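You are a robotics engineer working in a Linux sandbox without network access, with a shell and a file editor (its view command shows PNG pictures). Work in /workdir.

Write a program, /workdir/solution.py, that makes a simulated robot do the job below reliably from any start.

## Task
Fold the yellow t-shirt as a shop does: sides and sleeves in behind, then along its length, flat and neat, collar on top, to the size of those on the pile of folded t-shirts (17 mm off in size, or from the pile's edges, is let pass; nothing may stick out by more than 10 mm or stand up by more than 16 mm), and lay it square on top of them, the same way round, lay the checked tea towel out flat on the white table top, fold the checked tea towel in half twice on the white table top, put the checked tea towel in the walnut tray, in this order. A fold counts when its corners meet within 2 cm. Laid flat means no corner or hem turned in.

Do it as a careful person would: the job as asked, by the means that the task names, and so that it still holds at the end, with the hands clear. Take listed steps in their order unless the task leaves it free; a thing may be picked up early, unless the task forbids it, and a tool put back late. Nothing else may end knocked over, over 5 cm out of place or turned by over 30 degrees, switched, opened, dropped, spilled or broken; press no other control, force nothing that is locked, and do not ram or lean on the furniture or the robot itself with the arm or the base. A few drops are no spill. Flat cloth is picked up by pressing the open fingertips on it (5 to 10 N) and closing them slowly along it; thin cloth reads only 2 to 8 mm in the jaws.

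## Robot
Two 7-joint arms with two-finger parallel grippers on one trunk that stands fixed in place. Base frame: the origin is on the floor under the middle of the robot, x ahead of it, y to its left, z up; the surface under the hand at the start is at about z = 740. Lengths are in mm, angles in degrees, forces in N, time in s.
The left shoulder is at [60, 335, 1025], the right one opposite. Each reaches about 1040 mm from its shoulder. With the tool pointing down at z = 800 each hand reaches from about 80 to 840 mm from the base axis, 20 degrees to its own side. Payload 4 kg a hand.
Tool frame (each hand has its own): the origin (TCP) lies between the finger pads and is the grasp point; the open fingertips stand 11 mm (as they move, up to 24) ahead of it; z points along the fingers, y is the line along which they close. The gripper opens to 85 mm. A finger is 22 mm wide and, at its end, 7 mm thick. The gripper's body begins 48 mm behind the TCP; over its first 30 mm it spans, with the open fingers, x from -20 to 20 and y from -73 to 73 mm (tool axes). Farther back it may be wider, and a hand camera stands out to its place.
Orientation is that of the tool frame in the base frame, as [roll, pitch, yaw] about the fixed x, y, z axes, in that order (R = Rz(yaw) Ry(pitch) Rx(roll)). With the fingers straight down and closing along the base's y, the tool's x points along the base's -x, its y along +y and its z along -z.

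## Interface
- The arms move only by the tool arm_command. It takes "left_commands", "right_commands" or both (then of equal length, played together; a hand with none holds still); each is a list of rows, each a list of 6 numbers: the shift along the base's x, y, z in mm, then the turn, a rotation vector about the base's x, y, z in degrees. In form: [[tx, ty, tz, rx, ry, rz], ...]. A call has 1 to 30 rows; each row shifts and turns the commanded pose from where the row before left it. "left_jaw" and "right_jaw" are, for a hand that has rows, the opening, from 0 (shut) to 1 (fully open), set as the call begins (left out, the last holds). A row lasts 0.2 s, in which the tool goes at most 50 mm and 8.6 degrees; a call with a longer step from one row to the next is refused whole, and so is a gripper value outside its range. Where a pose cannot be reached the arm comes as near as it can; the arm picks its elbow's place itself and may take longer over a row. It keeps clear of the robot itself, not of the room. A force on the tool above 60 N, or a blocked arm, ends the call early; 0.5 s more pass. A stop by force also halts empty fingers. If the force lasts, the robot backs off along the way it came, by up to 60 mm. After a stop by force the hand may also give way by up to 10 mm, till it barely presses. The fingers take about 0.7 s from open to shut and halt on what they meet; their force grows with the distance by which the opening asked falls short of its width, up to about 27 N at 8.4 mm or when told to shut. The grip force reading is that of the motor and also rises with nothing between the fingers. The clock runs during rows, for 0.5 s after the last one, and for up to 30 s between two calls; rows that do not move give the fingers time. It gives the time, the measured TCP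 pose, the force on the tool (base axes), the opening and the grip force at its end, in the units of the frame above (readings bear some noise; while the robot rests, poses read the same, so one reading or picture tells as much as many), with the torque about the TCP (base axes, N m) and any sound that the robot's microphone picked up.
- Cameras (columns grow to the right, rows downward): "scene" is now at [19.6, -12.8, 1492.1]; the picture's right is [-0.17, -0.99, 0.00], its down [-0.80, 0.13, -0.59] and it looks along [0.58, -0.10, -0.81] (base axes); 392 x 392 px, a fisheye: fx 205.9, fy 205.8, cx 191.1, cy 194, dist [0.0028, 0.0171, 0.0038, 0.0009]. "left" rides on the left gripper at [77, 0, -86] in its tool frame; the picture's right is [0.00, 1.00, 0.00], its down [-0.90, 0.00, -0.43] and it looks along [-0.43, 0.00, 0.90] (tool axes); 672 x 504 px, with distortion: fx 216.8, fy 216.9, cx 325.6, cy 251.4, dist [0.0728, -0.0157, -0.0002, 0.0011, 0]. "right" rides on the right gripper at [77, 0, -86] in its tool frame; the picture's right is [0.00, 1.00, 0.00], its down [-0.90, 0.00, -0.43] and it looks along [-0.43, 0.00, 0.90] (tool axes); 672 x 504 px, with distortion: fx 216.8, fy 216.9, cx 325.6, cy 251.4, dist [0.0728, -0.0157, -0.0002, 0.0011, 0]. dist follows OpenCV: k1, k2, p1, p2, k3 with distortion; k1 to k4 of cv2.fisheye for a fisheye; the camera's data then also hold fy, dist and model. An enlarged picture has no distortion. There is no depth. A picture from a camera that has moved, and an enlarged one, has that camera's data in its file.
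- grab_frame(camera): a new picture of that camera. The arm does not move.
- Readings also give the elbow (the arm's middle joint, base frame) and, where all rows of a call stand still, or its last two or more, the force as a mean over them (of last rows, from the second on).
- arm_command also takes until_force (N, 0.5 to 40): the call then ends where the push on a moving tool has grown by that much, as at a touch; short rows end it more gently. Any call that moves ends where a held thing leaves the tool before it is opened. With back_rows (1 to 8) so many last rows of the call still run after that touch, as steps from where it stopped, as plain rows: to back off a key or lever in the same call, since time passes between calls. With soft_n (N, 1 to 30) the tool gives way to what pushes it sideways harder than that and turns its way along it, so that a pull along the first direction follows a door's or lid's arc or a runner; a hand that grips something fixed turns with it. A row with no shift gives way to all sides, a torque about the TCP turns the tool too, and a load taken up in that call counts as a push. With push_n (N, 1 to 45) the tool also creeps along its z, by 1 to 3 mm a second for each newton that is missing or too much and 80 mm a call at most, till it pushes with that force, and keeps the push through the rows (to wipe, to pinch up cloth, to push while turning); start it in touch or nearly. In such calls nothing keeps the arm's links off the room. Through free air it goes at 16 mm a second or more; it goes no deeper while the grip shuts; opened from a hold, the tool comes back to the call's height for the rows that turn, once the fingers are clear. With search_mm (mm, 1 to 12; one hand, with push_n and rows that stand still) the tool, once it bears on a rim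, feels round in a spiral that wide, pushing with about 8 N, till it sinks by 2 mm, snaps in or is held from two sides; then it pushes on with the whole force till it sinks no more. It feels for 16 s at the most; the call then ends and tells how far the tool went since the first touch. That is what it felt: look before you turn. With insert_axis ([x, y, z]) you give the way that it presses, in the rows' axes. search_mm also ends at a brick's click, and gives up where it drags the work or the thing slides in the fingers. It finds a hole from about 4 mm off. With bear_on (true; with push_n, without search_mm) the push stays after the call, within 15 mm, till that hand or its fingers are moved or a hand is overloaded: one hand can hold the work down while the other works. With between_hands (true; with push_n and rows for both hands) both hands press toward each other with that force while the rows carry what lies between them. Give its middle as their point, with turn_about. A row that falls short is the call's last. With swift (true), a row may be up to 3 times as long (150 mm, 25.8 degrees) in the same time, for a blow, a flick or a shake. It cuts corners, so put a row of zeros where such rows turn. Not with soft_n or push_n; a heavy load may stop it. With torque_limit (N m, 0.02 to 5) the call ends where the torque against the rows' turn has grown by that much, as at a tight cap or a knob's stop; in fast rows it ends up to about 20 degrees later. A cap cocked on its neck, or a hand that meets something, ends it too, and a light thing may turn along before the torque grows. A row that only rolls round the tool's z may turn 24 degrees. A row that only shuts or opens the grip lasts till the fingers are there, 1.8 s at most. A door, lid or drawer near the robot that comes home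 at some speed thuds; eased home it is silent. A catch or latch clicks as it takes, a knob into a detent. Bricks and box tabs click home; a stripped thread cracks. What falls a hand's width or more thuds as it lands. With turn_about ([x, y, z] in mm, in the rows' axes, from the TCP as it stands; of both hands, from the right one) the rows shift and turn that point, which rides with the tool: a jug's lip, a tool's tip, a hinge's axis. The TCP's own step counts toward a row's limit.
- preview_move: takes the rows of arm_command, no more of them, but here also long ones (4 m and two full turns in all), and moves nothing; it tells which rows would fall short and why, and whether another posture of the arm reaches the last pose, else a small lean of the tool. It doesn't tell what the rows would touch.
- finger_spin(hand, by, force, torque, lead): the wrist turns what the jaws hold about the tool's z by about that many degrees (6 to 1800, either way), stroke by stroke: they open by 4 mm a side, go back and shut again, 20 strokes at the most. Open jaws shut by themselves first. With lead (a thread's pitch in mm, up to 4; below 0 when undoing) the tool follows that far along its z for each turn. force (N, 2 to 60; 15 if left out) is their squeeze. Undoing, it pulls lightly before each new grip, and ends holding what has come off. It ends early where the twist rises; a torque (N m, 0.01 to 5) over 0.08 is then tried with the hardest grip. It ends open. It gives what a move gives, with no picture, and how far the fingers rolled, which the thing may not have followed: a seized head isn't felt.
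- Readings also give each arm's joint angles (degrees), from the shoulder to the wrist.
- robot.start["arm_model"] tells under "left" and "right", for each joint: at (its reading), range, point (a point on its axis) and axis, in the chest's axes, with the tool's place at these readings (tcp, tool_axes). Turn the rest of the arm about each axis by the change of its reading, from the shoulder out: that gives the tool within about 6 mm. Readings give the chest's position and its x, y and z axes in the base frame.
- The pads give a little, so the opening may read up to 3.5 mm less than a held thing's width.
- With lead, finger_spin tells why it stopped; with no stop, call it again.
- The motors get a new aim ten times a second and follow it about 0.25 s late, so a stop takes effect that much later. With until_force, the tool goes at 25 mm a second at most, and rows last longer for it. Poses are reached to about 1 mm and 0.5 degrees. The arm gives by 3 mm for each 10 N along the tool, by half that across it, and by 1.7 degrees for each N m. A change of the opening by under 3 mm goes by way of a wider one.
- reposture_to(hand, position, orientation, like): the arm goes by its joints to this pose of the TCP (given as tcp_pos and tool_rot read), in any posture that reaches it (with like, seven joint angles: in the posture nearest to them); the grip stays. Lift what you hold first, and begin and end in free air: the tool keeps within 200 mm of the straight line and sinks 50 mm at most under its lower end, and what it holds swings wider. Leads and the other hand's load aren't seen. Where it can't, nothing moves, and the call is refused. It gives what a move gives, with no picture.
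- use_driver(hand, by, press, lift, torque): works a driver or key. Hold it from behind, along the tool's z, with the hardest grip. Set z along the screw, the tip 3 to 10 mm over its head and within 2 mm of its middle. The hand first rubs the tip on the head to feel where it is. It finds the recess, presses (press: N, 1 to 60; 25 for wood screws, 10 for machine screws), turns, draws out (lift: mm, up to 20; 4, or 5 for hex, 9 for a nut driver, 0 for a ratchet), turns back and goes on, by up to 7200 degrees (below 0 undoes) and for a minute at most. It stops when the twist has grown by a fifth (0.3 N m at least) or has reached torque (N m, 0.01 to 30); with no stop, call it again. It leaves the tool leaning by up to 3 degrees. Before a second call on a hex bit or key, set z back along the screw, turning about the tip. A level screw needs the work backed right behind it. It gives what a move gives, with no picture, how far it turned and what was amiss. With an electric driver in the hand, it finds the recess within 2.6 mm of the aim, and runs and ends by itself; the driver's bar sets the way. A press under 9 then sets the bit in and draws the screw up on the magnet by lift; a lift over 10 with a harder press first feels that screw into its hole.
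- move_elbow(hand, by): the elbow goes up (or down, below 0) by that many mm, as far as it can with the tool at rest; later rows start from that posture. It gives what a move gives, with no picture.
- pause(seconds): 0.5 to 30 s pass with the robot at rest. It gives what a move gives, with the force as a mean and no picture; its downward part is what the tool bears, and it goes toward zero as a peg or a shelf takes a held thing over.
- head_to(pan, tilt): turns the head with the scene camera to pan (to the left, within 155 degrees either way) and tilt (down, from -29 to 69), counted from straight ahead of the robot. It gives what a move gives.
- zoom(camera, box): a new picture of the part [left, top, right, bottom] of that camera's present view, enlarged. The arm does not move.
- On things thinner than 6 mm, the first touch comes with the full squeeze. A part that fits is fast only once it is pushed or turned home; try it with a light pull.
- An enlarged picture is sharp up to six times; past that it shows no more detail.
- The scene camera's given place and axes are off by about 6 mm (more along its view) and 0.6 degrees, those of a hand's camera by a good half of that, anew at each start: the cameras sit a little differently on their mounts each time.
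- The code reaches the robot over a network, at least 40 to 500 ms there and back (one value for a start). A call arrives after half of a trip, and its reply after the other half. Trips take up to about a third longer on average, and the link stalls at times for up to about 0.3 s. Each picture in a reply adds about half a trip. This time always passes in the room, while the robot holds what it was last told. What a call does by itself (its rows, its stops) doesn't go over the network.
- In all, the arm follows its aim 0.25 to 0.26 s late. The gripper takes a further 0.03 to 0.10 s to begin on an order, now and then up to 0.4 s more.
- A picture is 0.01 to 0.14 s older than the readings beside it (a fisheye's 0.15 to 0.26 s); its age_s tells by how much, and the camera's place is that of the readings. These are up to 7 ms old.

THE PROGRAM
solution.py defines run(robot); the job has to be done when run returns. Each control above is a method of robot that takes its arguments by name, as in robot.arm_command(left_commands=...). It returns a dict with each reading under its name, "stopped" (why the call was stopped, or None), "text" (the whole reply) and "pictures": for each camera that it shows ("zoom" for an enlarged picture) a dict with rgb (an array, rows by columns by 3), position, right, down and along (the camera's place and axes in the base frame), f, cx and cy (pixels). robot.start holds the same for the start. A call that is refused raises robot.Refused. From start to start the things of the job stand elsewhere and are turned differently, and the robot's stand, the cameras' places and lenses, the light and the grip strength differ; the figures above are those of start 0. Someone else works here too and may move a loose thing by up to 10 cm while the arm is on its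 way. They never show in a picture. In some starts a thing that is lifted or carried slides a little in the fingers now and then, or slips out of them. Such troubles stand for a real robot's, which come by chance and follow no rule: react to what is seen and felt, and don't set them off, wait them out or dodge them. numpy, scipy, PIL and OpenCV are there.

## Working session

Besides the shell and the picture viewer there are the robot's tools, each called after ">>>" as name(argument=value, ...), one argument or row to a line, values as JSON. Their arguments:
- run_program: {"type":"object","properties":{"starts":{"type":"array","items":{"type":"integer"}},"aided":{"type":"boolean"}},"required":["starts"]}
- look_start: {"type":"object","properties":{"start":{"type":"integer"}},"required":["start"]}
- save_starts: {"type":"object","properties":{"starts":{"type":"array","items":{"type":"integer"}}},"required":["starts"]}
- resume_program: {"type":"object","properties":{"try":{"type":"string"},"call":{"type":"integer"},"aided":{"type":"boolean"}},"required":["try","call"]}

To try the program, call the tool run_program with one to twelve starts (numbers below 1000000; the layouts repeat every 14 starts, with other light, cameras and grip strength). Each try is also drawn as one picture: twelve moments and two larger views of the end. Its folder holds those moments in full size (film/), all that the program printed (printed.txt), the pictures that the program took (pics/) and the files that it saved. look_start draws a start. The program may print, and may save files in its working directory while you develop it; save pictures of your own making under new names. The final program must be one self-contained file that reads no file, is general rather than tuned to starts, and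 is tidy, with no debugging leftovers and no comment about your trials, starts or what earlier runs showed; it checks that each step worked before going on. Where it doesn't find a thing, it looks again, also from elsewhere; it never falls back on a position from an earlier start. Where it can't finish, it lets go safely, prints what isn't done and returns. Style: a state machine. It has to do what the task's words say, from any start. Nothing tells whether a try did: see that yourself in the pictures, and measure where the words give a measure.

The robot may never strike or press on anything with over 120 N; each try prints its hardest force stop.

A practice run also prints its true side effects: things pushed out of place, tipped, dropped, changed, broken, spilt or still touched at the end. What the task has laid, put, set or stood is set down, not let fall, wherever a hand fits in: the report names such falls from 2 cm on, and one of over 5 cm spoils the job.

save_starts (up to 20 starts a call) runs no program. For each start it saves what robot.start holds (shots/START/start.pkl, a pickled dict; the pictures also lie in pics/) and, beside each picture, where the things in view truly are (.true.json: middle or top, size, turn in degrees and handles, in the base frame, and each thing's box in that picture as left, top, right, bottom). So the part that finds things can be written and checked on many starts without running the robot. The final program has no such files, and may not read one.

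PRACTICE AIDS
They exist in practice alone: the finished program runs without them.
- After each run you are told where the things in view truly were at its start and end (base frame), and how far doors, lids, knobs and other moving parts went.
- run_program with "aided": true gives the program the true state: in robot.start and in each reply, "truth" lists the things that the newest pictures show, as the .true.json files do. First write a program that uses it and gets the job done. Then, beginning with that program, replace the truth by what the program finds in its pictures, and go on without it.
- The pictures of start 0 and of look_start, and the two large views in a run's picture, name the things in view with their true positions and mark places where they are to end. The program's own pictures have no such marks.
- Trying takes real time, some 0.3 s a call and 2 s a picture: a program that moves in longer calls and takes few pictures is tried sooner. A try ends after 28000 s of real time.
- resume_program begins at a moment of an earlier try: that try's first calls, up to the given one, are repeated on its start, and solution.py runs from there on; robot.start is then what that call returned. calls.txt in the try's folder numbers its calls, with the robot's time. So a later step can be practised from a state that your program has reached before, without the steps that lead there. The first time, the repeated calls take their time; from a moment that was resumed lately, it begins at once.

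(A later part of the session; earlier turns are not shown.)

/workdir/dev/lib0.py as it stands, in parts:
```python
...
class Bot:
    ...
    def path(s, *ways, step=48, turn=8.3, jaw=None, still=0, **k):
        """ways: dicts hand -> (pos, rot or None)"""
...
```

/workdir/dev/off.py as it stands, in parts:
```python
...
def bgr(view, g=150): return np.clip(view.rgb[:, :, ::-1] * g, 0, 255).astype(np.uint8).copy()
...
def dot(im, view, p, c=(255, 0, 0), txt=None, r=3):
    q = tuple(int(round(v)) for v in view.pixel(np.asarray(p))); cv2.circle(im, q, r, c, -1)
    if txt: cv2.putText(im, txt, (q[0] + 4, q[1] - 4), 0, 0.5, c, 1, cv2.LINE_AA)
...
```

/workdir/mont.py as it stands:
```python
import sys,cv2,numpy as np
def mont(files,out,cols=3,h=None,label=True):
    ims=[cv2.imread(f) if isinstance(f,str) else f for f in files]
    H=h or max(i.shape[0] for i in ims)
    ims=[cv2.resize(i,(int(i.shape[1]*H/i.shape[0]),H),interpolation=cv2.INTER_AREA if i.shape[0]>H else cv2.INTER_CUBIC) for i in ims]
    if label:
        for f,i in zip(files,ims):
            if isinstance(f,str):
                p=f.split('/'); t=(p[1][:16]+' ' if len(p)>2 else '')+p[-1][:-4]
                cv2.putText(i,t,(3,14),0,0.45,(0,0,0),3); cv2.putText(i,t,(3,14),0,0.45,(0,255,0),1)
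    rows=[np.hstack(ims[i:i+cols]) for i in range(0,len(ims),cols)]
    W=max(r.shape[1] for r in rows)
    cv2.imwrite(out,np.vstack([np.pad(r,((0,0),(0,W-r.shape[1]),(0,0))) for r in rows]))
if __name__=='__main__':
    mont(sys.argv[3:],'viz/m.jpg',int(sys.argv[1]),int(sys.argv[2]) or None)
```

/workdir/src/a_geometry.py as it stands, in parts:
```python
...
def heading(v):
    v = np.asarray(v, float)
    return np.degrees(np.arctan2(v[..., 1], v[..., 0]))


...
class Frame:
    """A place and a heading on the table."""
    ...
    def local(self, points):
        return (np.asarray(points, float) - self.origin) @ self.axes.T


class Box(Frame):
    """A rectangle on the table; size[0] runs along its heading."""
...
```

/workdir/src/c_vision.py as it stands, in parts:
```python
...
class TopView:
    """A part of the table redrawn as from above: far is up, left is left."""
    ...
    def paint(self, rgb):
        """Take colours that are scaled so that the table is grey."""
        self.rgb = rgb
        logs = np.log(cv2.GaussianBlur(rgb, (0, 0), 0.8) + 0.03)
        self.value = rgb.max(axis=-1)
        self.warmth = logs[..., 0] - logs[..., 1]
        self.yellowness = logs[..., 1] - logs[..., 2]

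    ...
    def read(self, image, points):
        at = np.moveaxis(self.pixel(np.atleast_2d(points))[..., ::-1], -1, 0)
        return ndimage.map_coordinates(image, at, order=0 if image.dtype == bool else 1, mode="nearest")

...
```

View /workdir/viz/m.jpg

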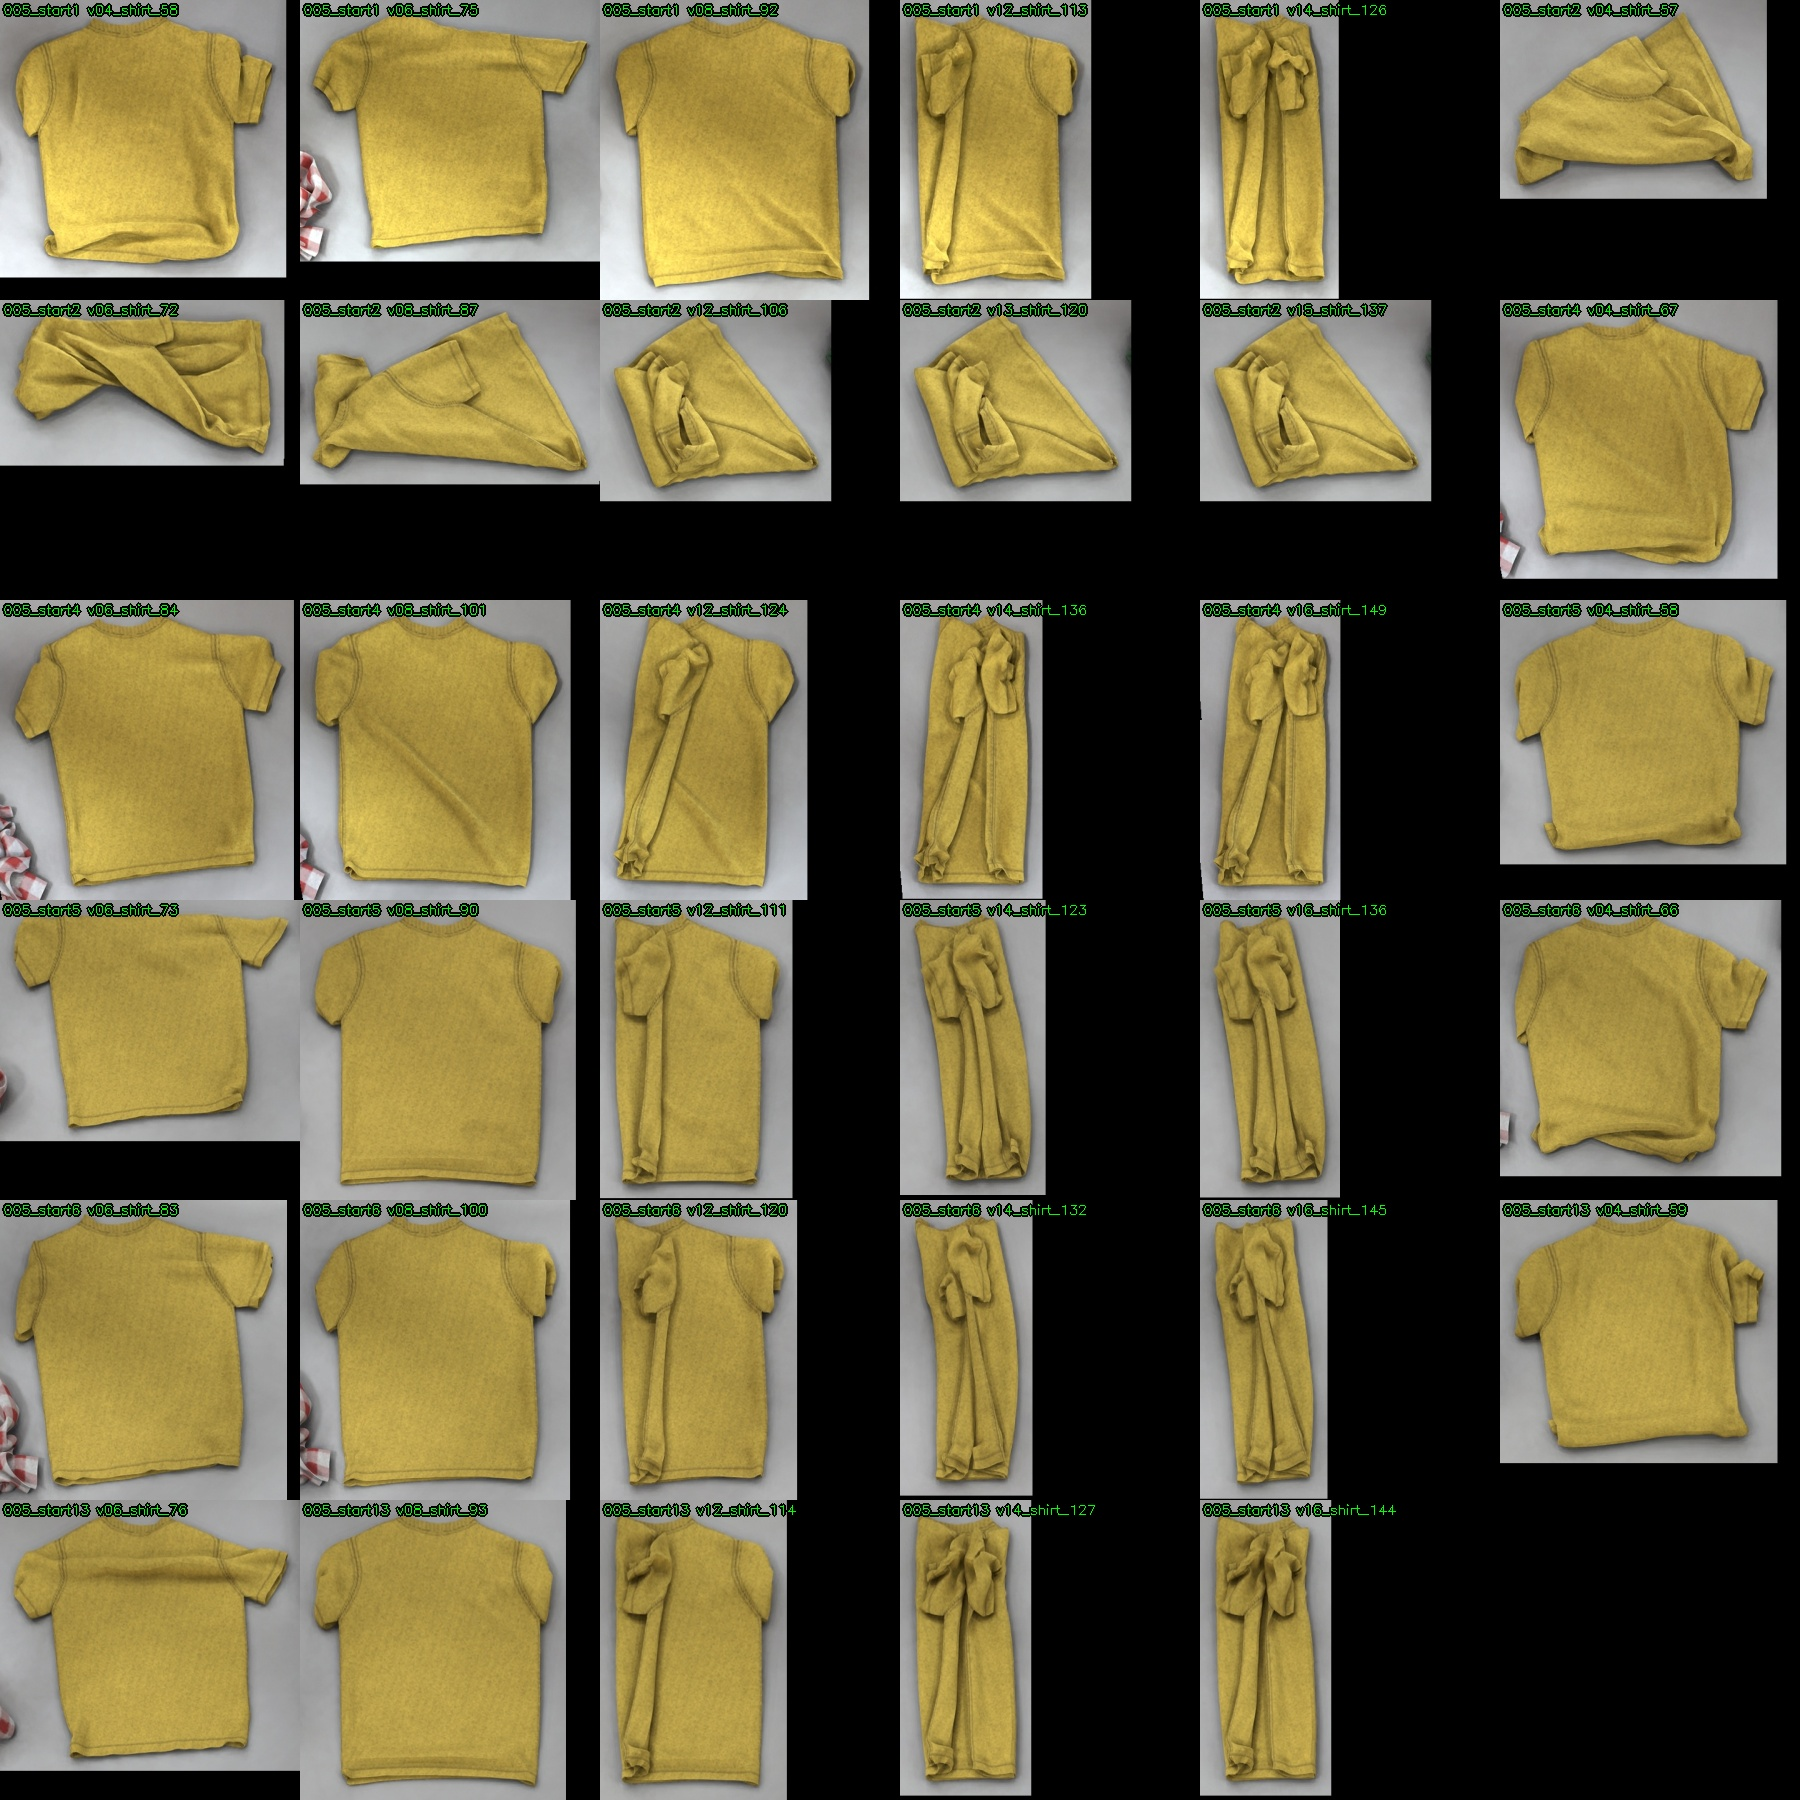

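```bash
cd /workdir && for s in 15 17 21 25 26; do echo; echo == $s; grep -E "SETBACK|SPAN|ACT|REFUSED|Traceback" runs/005_start$s/log.txt | cut -c1-70 | tr '\n' ';'; done; echo; grep -h STUDY runs/005*/log.txt; python3 - <<'EOF'
import glob,sys
sys.path.insert(0,'.')
from mont import mont
fs=[]
for s in (15,17,21,25,26):
    f=sorted(glob.glob(f'runs/005_start{s}/v*towel*.jpg'))
    fs+=(f+f[-1:]*8)[:8]
mont(fs,'viz/m.jpg',8,240)
EOF
```

```text
== 15
ACT one 0;ACT pair 0 4;SPAN 471;ACT edge 0;SPAN 352;ACT edge 1;SETBACK the left hand is empty;ACT edge 3;SPAN 332;ACT edge 0;SPAN 335;ACT edge 1;SPAN 380;ACT edge 0;SPAN 317;ACT edge 0;SPAN 284;ACT edge 3;SPAN 253;ACT edge 1;SPAN 221;ACT pair 2 9;SPAN 507;ACT edge 7;SPAN 250;ACT pair 0 1;SPAN 402;ACT pair 1 4;SPAN 494;ACT edge 1;SPAN 150;SETBACK the left hand is empty;
== 17
ACT one 8;ACT pair 0 8;SPAN 376;ACT pair 0 7;SPAN 455;ACT pair 0 2;SPAN 448;ACT pair 0 2;SPAN 480;ACT pair 2 11;SPAN 458;ACT pair 0 3;SPAN 458;ACT pair 0 6;SPAN 517;ACT pair 0 6;SPAN 501;ACT pair 0 6;SPAN 430;ACT pair 0 7;SPAN 465;ACT pair 0 7;SPAN 506;ACT pair 0 7;SPAN 496;ACT pair 0 5;SPAN 495;ACT pair 0 8;SPAN 484;ACT pair 5 7;SPAN 475;
== 21
ACT one 7;ACT one 4;ACT pair 0 6;SPAN 508;ACT edge 0;SPAN 151;ACT edge 17;SPAN 236;ACT edge 7;SETBACK the right hand is empty;ACT edge 5;SPAN 210;ACT edge 2;SPAN 349;ACT edge 4;SETBACK the left hand is empty;ACT edge 2;SETBACK a hand fell short of its path;Traceback (most recent call last):;Traceback (most recent call last):;    log('ACT edge', i); return tried(B.lift_and_lay, grips, hang, n[0];
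== 25
ACT one 6;ACT pair 0 9;SETBACK the left hand is empty;ACT pair 0 4;SETBACK the left hand is empty;ACT pair 0 5;SPAN 501;ACT edge 5;SPAN 235;ACT pair 0 3;SPAN 487;ACT edge 9;SPAN 140;ACT edge 4;SPAN 165;ACT edge 0;SETBACK the right hand is empty;ACT edge 0;SPAN 359;SETBACK the right hand is empty;ACT edge 0;SPAN 199;ACT edge 4;SETBACK the right hand is empty;ACT edge 3;SPAN 268;ACT edge 0;SPAN 302;ACT edge 5;SPAN 202;ACT edge 4;SPAN 227;
== 26
ACT one 8;ACT pair 0 7;SPAN 437;ACT edge 7;SETBACK the left hand is empty;ACT edge 4;SPAN 194;ACT edge 4;SPAN 365;ACT edge 1;SPAN 199;ACT edge 5;SPAN 150;ACT edge 4;SPAN 165;ACT edge 1;SPAN 333;ACT edge 2;SPAN 382;ACT edge 5;SETBACK stopped in row 3 (right hand): the held thing left the tool; t;ACT edge 4;SPAN 335;ACT edge 3;SPAN 332;
STUDY ('edge', 0, 18) lean 0 open 44 press 9 plain w 2.9 2.9 view 19 at [417, 168]
STUDY ('edgein', 32, 11) lean 11 open 44 press 9 plain w 6.5 6.4 view 19 at [697, -206]
STUDY ('across', 32, 18) lean 32 open 44 press 5 plain w 2.6 2.6 view 17 at [420, 103]
STUDY ('edgein', 32, 18) lean 32 open 44 press 5 plain w 10.6 10.3 view 17 at [411, -105]
STUDY ('edgein', 0, 11) lean 0 open 44 press 5 plain w 2.7 2.7 view 23 at [619, 230]
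STUDY ('edgein', 0, 11) lean 0 open 44 press 5 plain w 2.4 2.4 view 23 at [362, -168]
```

View /workdir/viz/m.jpg

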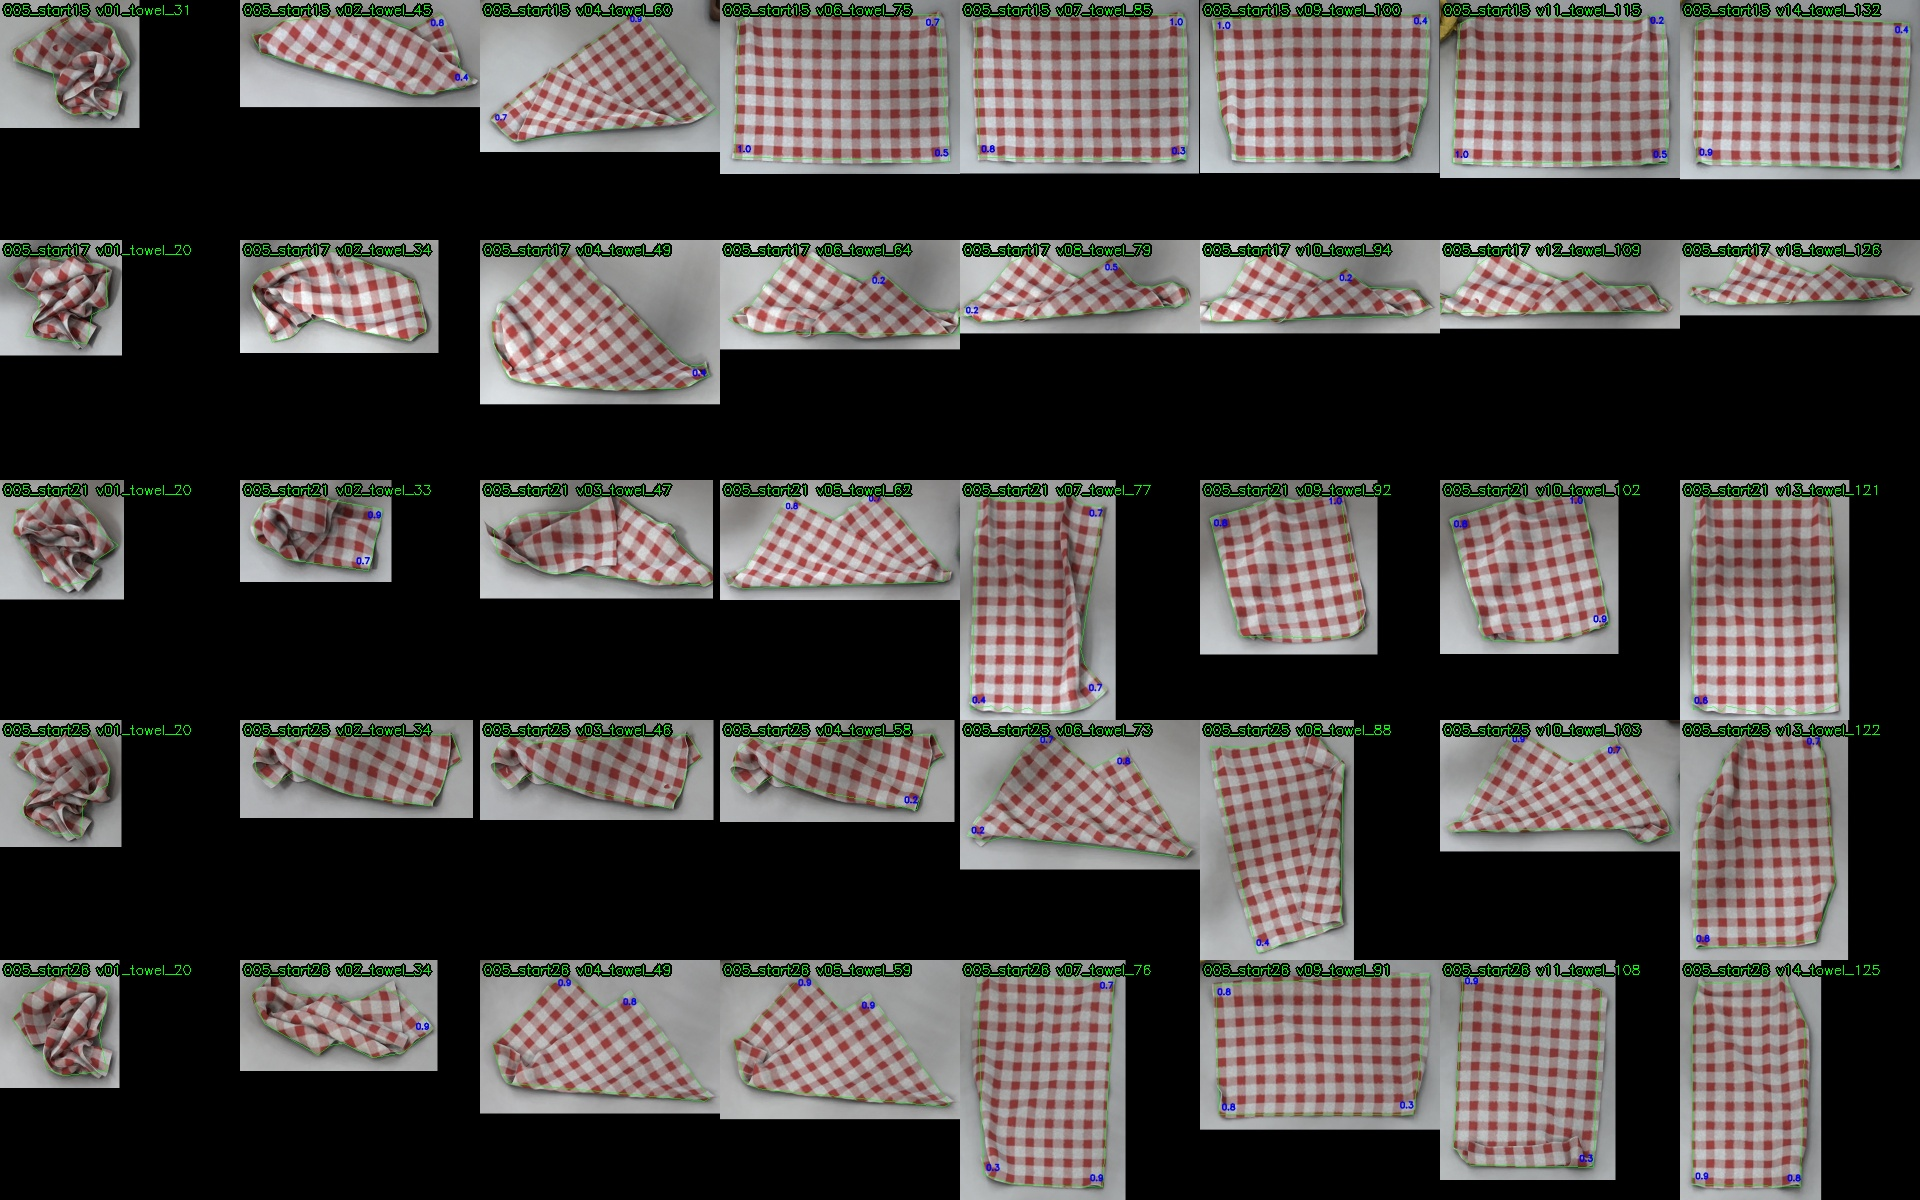

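```bash
cd /workdir && cat >> dev/off.py <<'EOF'
def loadview(f):
    d = pickle.load(open(f, 'rb')); rgb = d['rgb'].astype(np.float32)
    v = TopView(d['high'] - (np.array(rgb.shape[:2]) - 0.5) * d['mm'], d['high'], d['mm'], d.get('height', 0), d['camera']); v.paint(rgb)
    return v, Box(d['table'][0], 0, d['table'][1]), d['truth']
EOF
cat > dev/t3.py <<'EOF'
exec(open('/workdir/dev/off.py').read())
ims=[]
for f in ('15/v06','15/v14','25/v06','26/v07'):
    v,T,tr=loadview(f'runs/005_start{f}_towel.pkl')
    im=bgr(v,170)
    for c in tr['own_corners']: dot(im,v,c[:2],r=2)
    print(tr)
    ims.append(cv2.resize(im,None,fx=1.8,fy=1.8,interpolation=cv2.INTER_CUBIC))
mont(ims,'viz/m.jpg',2)
EOF
python3 dev/t3.py
```

```text
{'name': 'checked tea towel', 'centre': [519.0, -3.0, 741.0], 'corners': [[379.0, 215.0, 744.0], [374.0, -222.0, 741.0], [668.0, -206.0, 741.0], [654.0, 206.0, 741.0]], 'top_z': 754.0, 'own_corners': [[668.0, -206.0, 741.0], [374.0, -222.0, 741.0], [379.0, 215.0, 744.0], [640.0, 202.0, 741.0]], 'lies_open': 0.98}
{'name': 'checked tea towel', 'centre': [556.0, -1.0, 741.0], 'corners': [[405.0, -203.0, 742.0], [694.0, -221.0, 742.0], [706.0, 193.0, 741.0], [414.0, 210.0, 742.0]], 'top_z': 753.0, 'own_corners': [[694.0, -221.0, 742.0], [405.0, -203.0, 742.0], [414.0, 210.0, 742.0], [691.0, 194.0, 741.0]], 'lies_open': 0.99}
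{'name': 'checked tea towel', 'centre': [480.0, 203.0, 746.0], 'corners': [[383.0, -22.0, 754.0], [608.0, 103.0, 746.0], [644.0, 281.0, 741.0], [423.0, 425.0, 754.0]], 'top_z': 767.0, 'own_corners': [[652.0, 269.0, 742.0], [408.0, 404.0, 741.0], [608.0, 103.0, 746.0], [400.0, -40.0, 750.0]], 'lies_open': 0.52}
{'name': 'checked tea towel', 'centre': [652.0, 3.0, 743.0], 'corners': [[432.0, -126.0, 741.0], [862.0, -151.0, 746.0], [870.0, 133.0, 743.0], [445.0, 105.0, 756.0]], 'top_z': 768.0, 'own_corners': [[862.0, -151.0, 746.0], [870.0, 133.0, 743.0], [494.0, 126.0, 742.0], [432.0, -126.0, 741.0]], 'lies_open': 0.9}
```

View /workdir/viz/m.jpg

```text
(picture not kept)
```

```bash
cd /workdir && cat > dev/t3.py <<'EOF'
exec(open('/workdir/dev/off.py').read())
ims=[]
for f in ('1/v06','0/v06','13/v06','13/v08','0/v04','6/v04'):
    v,T,tr=loadview(f'runs/005_start{f}_shirt.pkl')
    im=bgr(v,170)
    for c in tr['own_corners']+[tr['neck']]: dot(im,v,c[:2],r=2,txt=str(int(c[2]-740)))
    c=np.array(tr['own_corners'])[:,:2]; n=np.array(tr['neck'][:2]); F=Frame(c[:2].mean(0),heading(n-c[:2].mean(0)))
    print(f,F.local(np.vstack([c,n])).round().tolist(),tr['top_z'],tr['lies_open'])
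    ims.append(cv2.resize(im,None,fx=1.15,fy=1.15,interpolation=cv2.INTER_CUBIC))
mont(ims,'viz/m.jpg',3)
mont(sorted(glob.glob('runs/005_start2/v0[1-4]*.jpg'))+sorted(glob.glob('runs/005_start1/v0[1-4]*.jpg'))+sorted(glob.glob('runs/005_start13/v0[1-4]*.jpg')),'viz/m2.jpg',4,380)
EOF
python3 dev/t3.py; grep "T yellow" runs/005_start2/log.txt | head -4
```

```text
1/v06 [[-6.0, -150.0], [6.0, 150.0], [309.0, 201.0], [318.0, -260.0], [358.0, -0.0]] 763.0 0.87
0/v06 [[5.0, -146.0], [-5.0, 146.0], [290.0, 172.0], [340.0, -225.0], [409.0, 0.0]] 764.0 0.92
13/v06 [[-3.0, -148.0], [3.0, 148.0], [299.0, 200.0], [313.0, -236.0], [393.0, 0.0]] 765.0 0.9
13/v08 [[-9.0, -151.0], [9.0, 151.0], [305.0, 165.0], [300.0, -136.0], [421.0, -0.0]] 767.0 0.89
0/v04 [[7.0, -131.0], [-7.0, 131.0], [205.0, 133.0], [291.0, -213.0], [343.0, 0.0]] 774.0 0.79
6/v04 [[-4.0, -125.0], [4.0, 125.0], [210.0, 91.0], [277.0, -232.0], [346.0, -0.0]] 774.0 0.76
   T yellow {'own_corners': [[773, 430, 742], [699, 591, 745], [774, 585, 741], [808, 502, 741]], 'neck': [796, 588, 742], 'lies_open': 0.18, 'top_z': 843, 'corners': [[685, 553, 751], [798, 403, 752], [880, 529, 810], [827, 630, 745]], 'centre': [799, 521, 773]}
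   T yellow {'own_corners': [[683, 8, 743], [599, 191, 745], [685, 231, 742], [734, 153, 741]], 'neck': [706, 236, 741], 'lies_open': 0.23, 'top_z': 841, 'corners': [[599, 191, 745], [694, -16, 747], [789, 172, 808], [735, 278, 743]], 'centre': [715, 149, 768]}
   T yellow {'own_corners': [[741, -47, 1152], [754, 73, 921], [731, 293, 1165], [791, 139, 1021]], 'neck': [754, 295, 1166], 'lies_open': 0.17, 'top_z': 1205, 'corners': [[708, 303, 1156], [726, -65, 1138], [777, -41, 1178], [777, 309, 1132]], 'centre': [765, 147, 1120]}
   T yellow {'own_corners': [[413, -59, 751], [650, 45, 742], [419, 309, 746], [610, 132, 742]], 'neck': [433, 301, 759], 'lies_open': 0.42, 'top_z': 791, 'corners': [[383, 306, 742], [395, -66, 742], [650, 44, 754], [486, 304, 751]], 'centre': [483, 142, 752]}
```

View /workdir/viz/m.jpg

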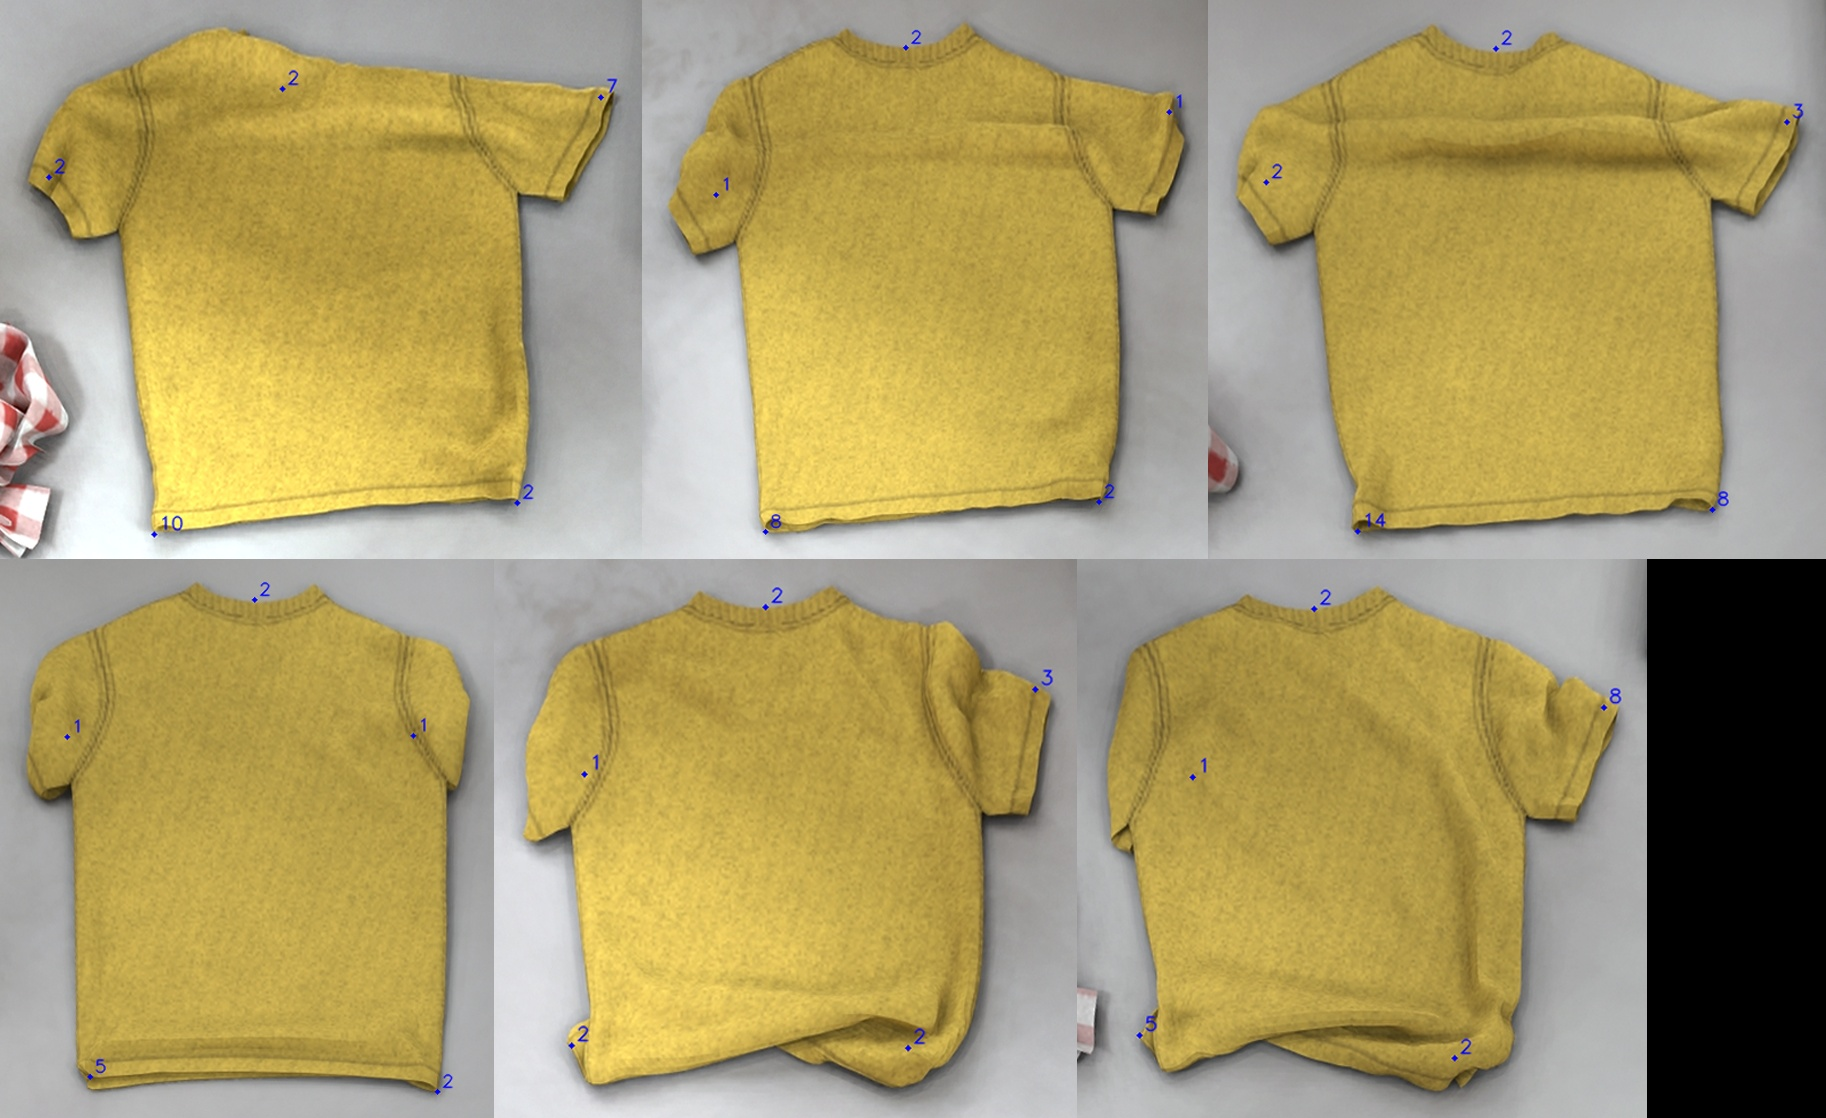

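View /workdir/viz/m2.jpg

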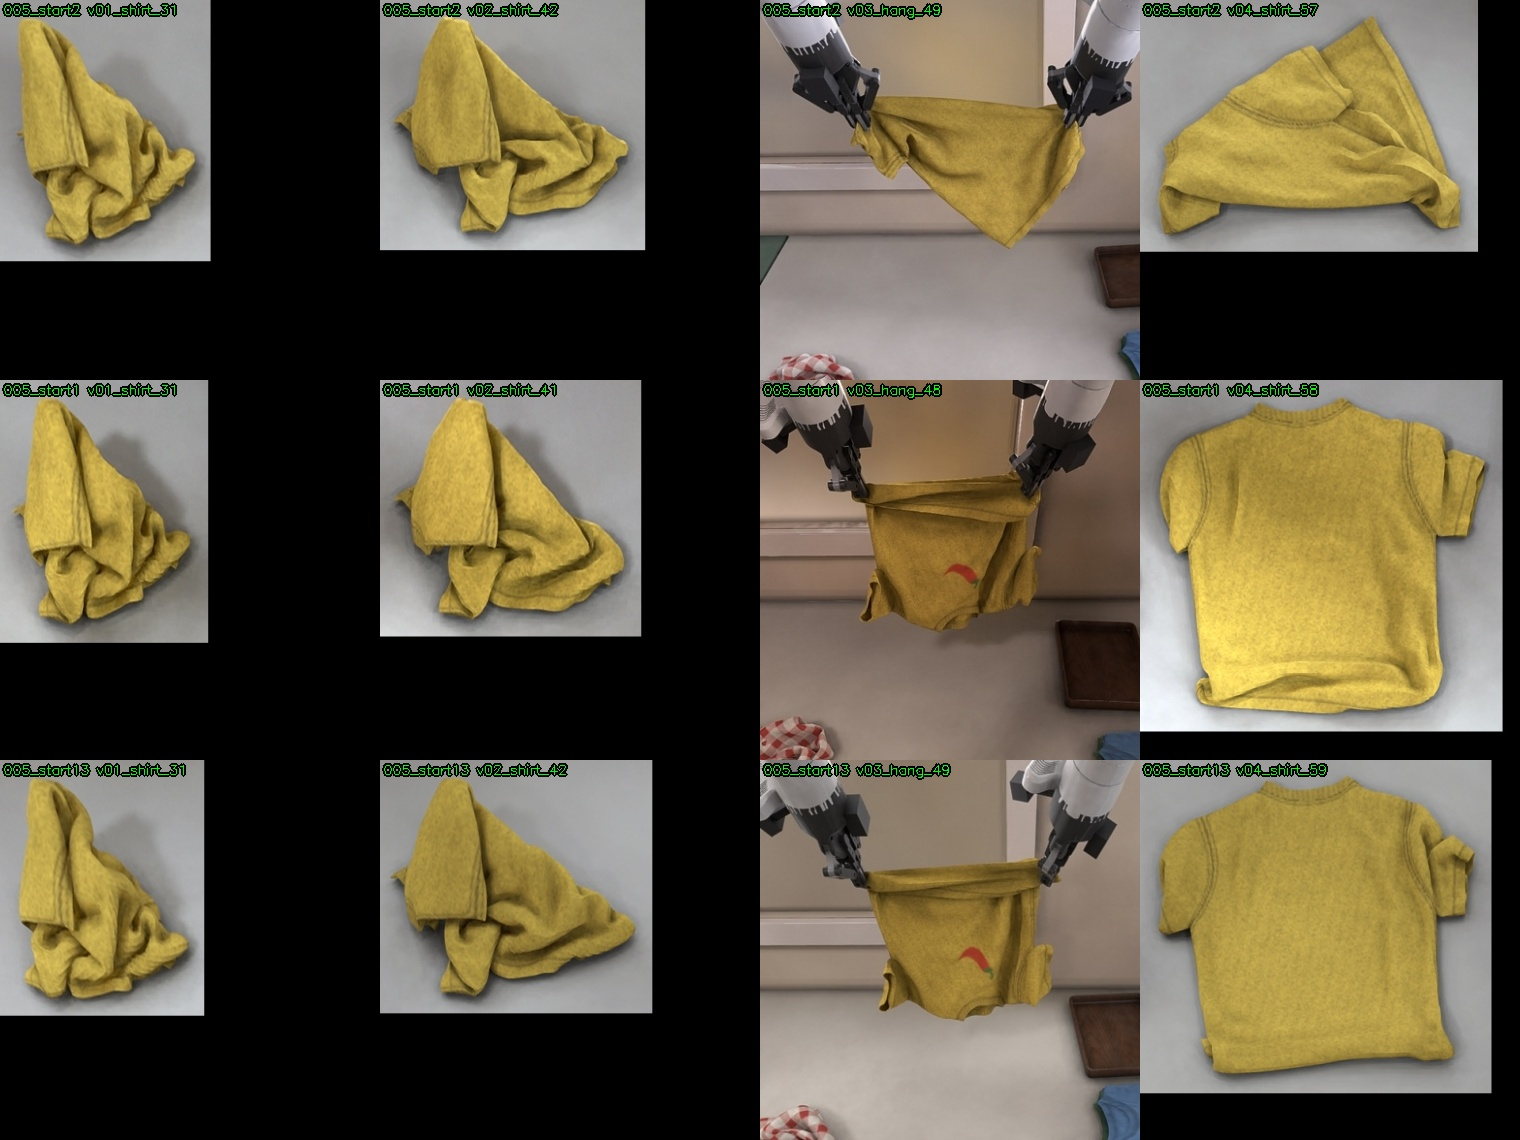

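```bash
cd /workdir && awk '/^60 /,/^76 /' runs/005_start0/log.txt | grep -v '^ ' | cut -c1-110; awk '/^102 /,/^110 /' runs/005_start0/log.txt | cut -c1-130;  awk '/^121 /,/^122 /' runs/005_start0/log.txt | cut -c1-130; grep "T yellow" runs/005_start0/log.txt | grep -o "'top_z': [0-9]*" | tr '\n' ' '; grep -B3 -A3 "out of reach" runs/005_start1/log.txt | cut -c1-330 | head -30;  grep -B3 -A1 "out of reach" runs/005_start21/log.txt | cut -c1-330 | tail -12
```

```text
60 preview_move real 0.8 (533) every row is in reach
61 arm_command real 9.1 (542) sim 119.6 rows 15 {'left_jaw': 0.42, 'right_jaw': 0.42} 
62 arm_command real 16.0 (558) sim 121.2 rows 3 {'push_n': 7.0} 
63 arm_command real 60.8 (619) sim 127.0 rows 1 {'left_jaw': 0.0, 'right_jaw': 0.0, 'push_n': 7.0} 
64 arm_command real 33.5 (653) sim 130.6 rows 10  
65 arm_command real 15.2 (668) sim 133.0 rows 16 {'until_force': 2.8} stopped in row 7 (left hand): the force 
SPAN 383
66 zoom real 3.0 (671)
67 arm_command real 15.2 (686) sim 136.0 rows 8  
68 arm_command real 33.8 (720) sim 140.0 rows 16  
69 arm_command real 17.2 (737) sim 142.4 rows 2 {'left_jaw': 0.35, 'right_jaw': 0.35} 
70 arm_command real 5.7 (743) sim 144.2 rows 4  
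71 arm_command real 4.3 (747) sim 148.4 rows 12  
72 zoom real 1.1 (748)
73 zoom real 1.0 (749)
74 zoom real 1.1 (750)
75 zoom real 0.9 (751)
76 zoom real 1.0 (752)
102 preview_move real 1.0 (967) every row is in reach
103 arm_command real 6.1 (973) sim 202.3 rows 17 {'right_jaw': 0.42, 'left_jaw': 0.42} 
      l [736.6, 170.1, 770.7] F[0.8, 0.4, 0.3] w36.3 g0 q[-7, 65, -20, 61, -12, 48, 82]
      r [435.5, 134.4, 769.4] F[0.1, 0.5, 0.6] w35.8 g0 q[53, 75, -31, 38, 47, 96, 31]
104 arm_command real 11.0 (984) sim 203.7 rows 3 {'push_n': 7.0} 
      l [738.6, 166.9, 768.6] F[-0.2, 0.6, 3.0] w36.7 g1 q[-7, 65, -20, 60, -12, 48, 82]
      r [435.6, 132.3, 767.5] F[-0.6, 0.7, 3.8] w36.1 g0 q[53, 75, -31, 39, 47, 96, 31]
105 arm_command real 52.7 (1037) sim 209.6 rows 1 {'right_jaw': 0.0, 'left_jaw': 0.0, 'push_n': 7.0} 
      l [738.7, 164.6, 769.6] F[-1.1, 0.2, 7.3] w4.1 g27 q[-7, 65, -20, 60, -12, 48, 82]
      r [436.5, 132.0, 768.4] F[-0.4, 0.5, 7.4] w2.3 g7 q[53, 75, -31, 39, 47, 96, 31]
106 arm_command real 31.9 (1069) sim 213.1 rows 13  
      l [728.0, 2.9, 772.4] F[-1.4, 0.3, 3.0] w4.1 g27 q[45, 77, 18, 34, 21, 69, 26]
      r [436.6, 23.7, 769.8] F[0.0, -0.5, 1.5] w2.3 g6 q[-18, 72, -54, 115, 57, 1, 44]
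107 zoom real 4.0 (1073)
   T yellow {'own_corners': [[409, -148, 742], [416, 51, 768], [747, 28, 750], [737, -200, 741]], 'neck': [833, -8, 742], 'lies_op
108 arm_command real 12.1 (1085) sim 214.8 rows 2 {'right_jaw': 0.35, 'left_jaw': 0.35} 
      l [728.1, 3.8, 777.3] F[0.1, -0.1, 1.4] w29.7 g0 q[45, 76, 18, 33, 21, 70, 27]
      r [436.7, 23.5, 771.9] F[0.5, 0.1, 0.3] w30.2 g0 q[-18, 71, -55, 115, 57, 1, 44]
109 arm_command real 13.3 (1098) sim 217.2 rows 4  
      l [727.1, -30.6, 867.7] F[-0.1, 0.8, 0.5] w29.7 g0 q[47, 70, 19, 32, 22, 73, 27]
      r [437.4, -10.4, 863.8] F[-0.5, 0.3, 0.8] w30.2 g0 q[-30, 68, -72, 117, 51, 17, 45]
110 arm_command real 3.8 (1102) sim 221.9 rows 15  
121 arm_command real 32.1 (1182) sim 240.5 rows 13  
      l [438.6, -34.6, 770.2] F[0.8, 0.5, 0.6] w3.1 g27 q[-16, 71, -54, 114, 21, 0, 79]
      r [726.9, 20.3, 776.9] F[-2.5, -1.1, 7.5] w3.6 g27 q[42, 75, 7, 33, 29, 69, 39]
122 zoom real 4.7 (1186)
'top_z': 843 'top_z': 834 'top_z': 1188 'top_z': 774 'top_z': 1148 'top_z': 764 'top_z': 1205 'top_z': 768 'top_z': 768 'top_z': 768 'top_z': 774 'top_z': 783 'top_z': 780 'top_z': 781 'top_z': 781 'top_z': 785 'top_z': 785 138 arm_command real 6.3 (1378) sim 287.2 rows 11  
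      l [363.0, 100.2, 898.0] F[-0.1, 0.2, -0.1] w29.6 g0 q[26, 38, -62, 138, 89, 77, -154]
      r [367.5, -127.0, 894.8] F[0.1, -0.4, 0.8] w30.6 g0 q[16, 58, -86, 145, -89, -104, 23]
     !! right hand out of reach, approached as far as the arm can: row 2 (row 2: joint 4 at its end (1 is at the shoulder); short by 12.0 mm and 1.0 degrees)
Traceback (most recent call last):
  File "solution.py", line 1076, in run
    try: exp(robot)
151 arm_command real 13.3 (841) sim 282.0 rows 18  
      l [564.9, 17.9, 1019.5] F[-1.4, 21.8, -8.4] w1.9 g30 q[24, 44, -18, 48, 11, 90, 19]
      r [479.6, -63.1, 1017.4] F[1.6, -20.0, 7.6] w2.6 g29 q[39, 25, 12, 80, -6, 73, -89]
     !! right hand out of reach, approached as far as the arm can: row 8 (row 8: the arm would meet the other arm; short by 15.0 mm and 4.0 degrees)
SETBACK a hand fell short of its path
152 arm_command real 5.6 (846) sim 282.9 rows 6  
      l [547.7, 13.4, 998.0] F[-4.1, 16.7, -2.7] w1.9 g30 q[26, 42, -17, 56, 12, 85, 16]
      r [469.6, -62.2, 973.7] F[2.5, -18.4, 2.0] w2.2 g30 q[40, 28, 11, 84, -6, 69, -90]
     !! left hand out of reach, approached as far as the arm can: row 1 (row 1: the arm would meet the other arm; short by 17.0 mm and 0.0 degrees)
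Traceback (most recent call last):
```

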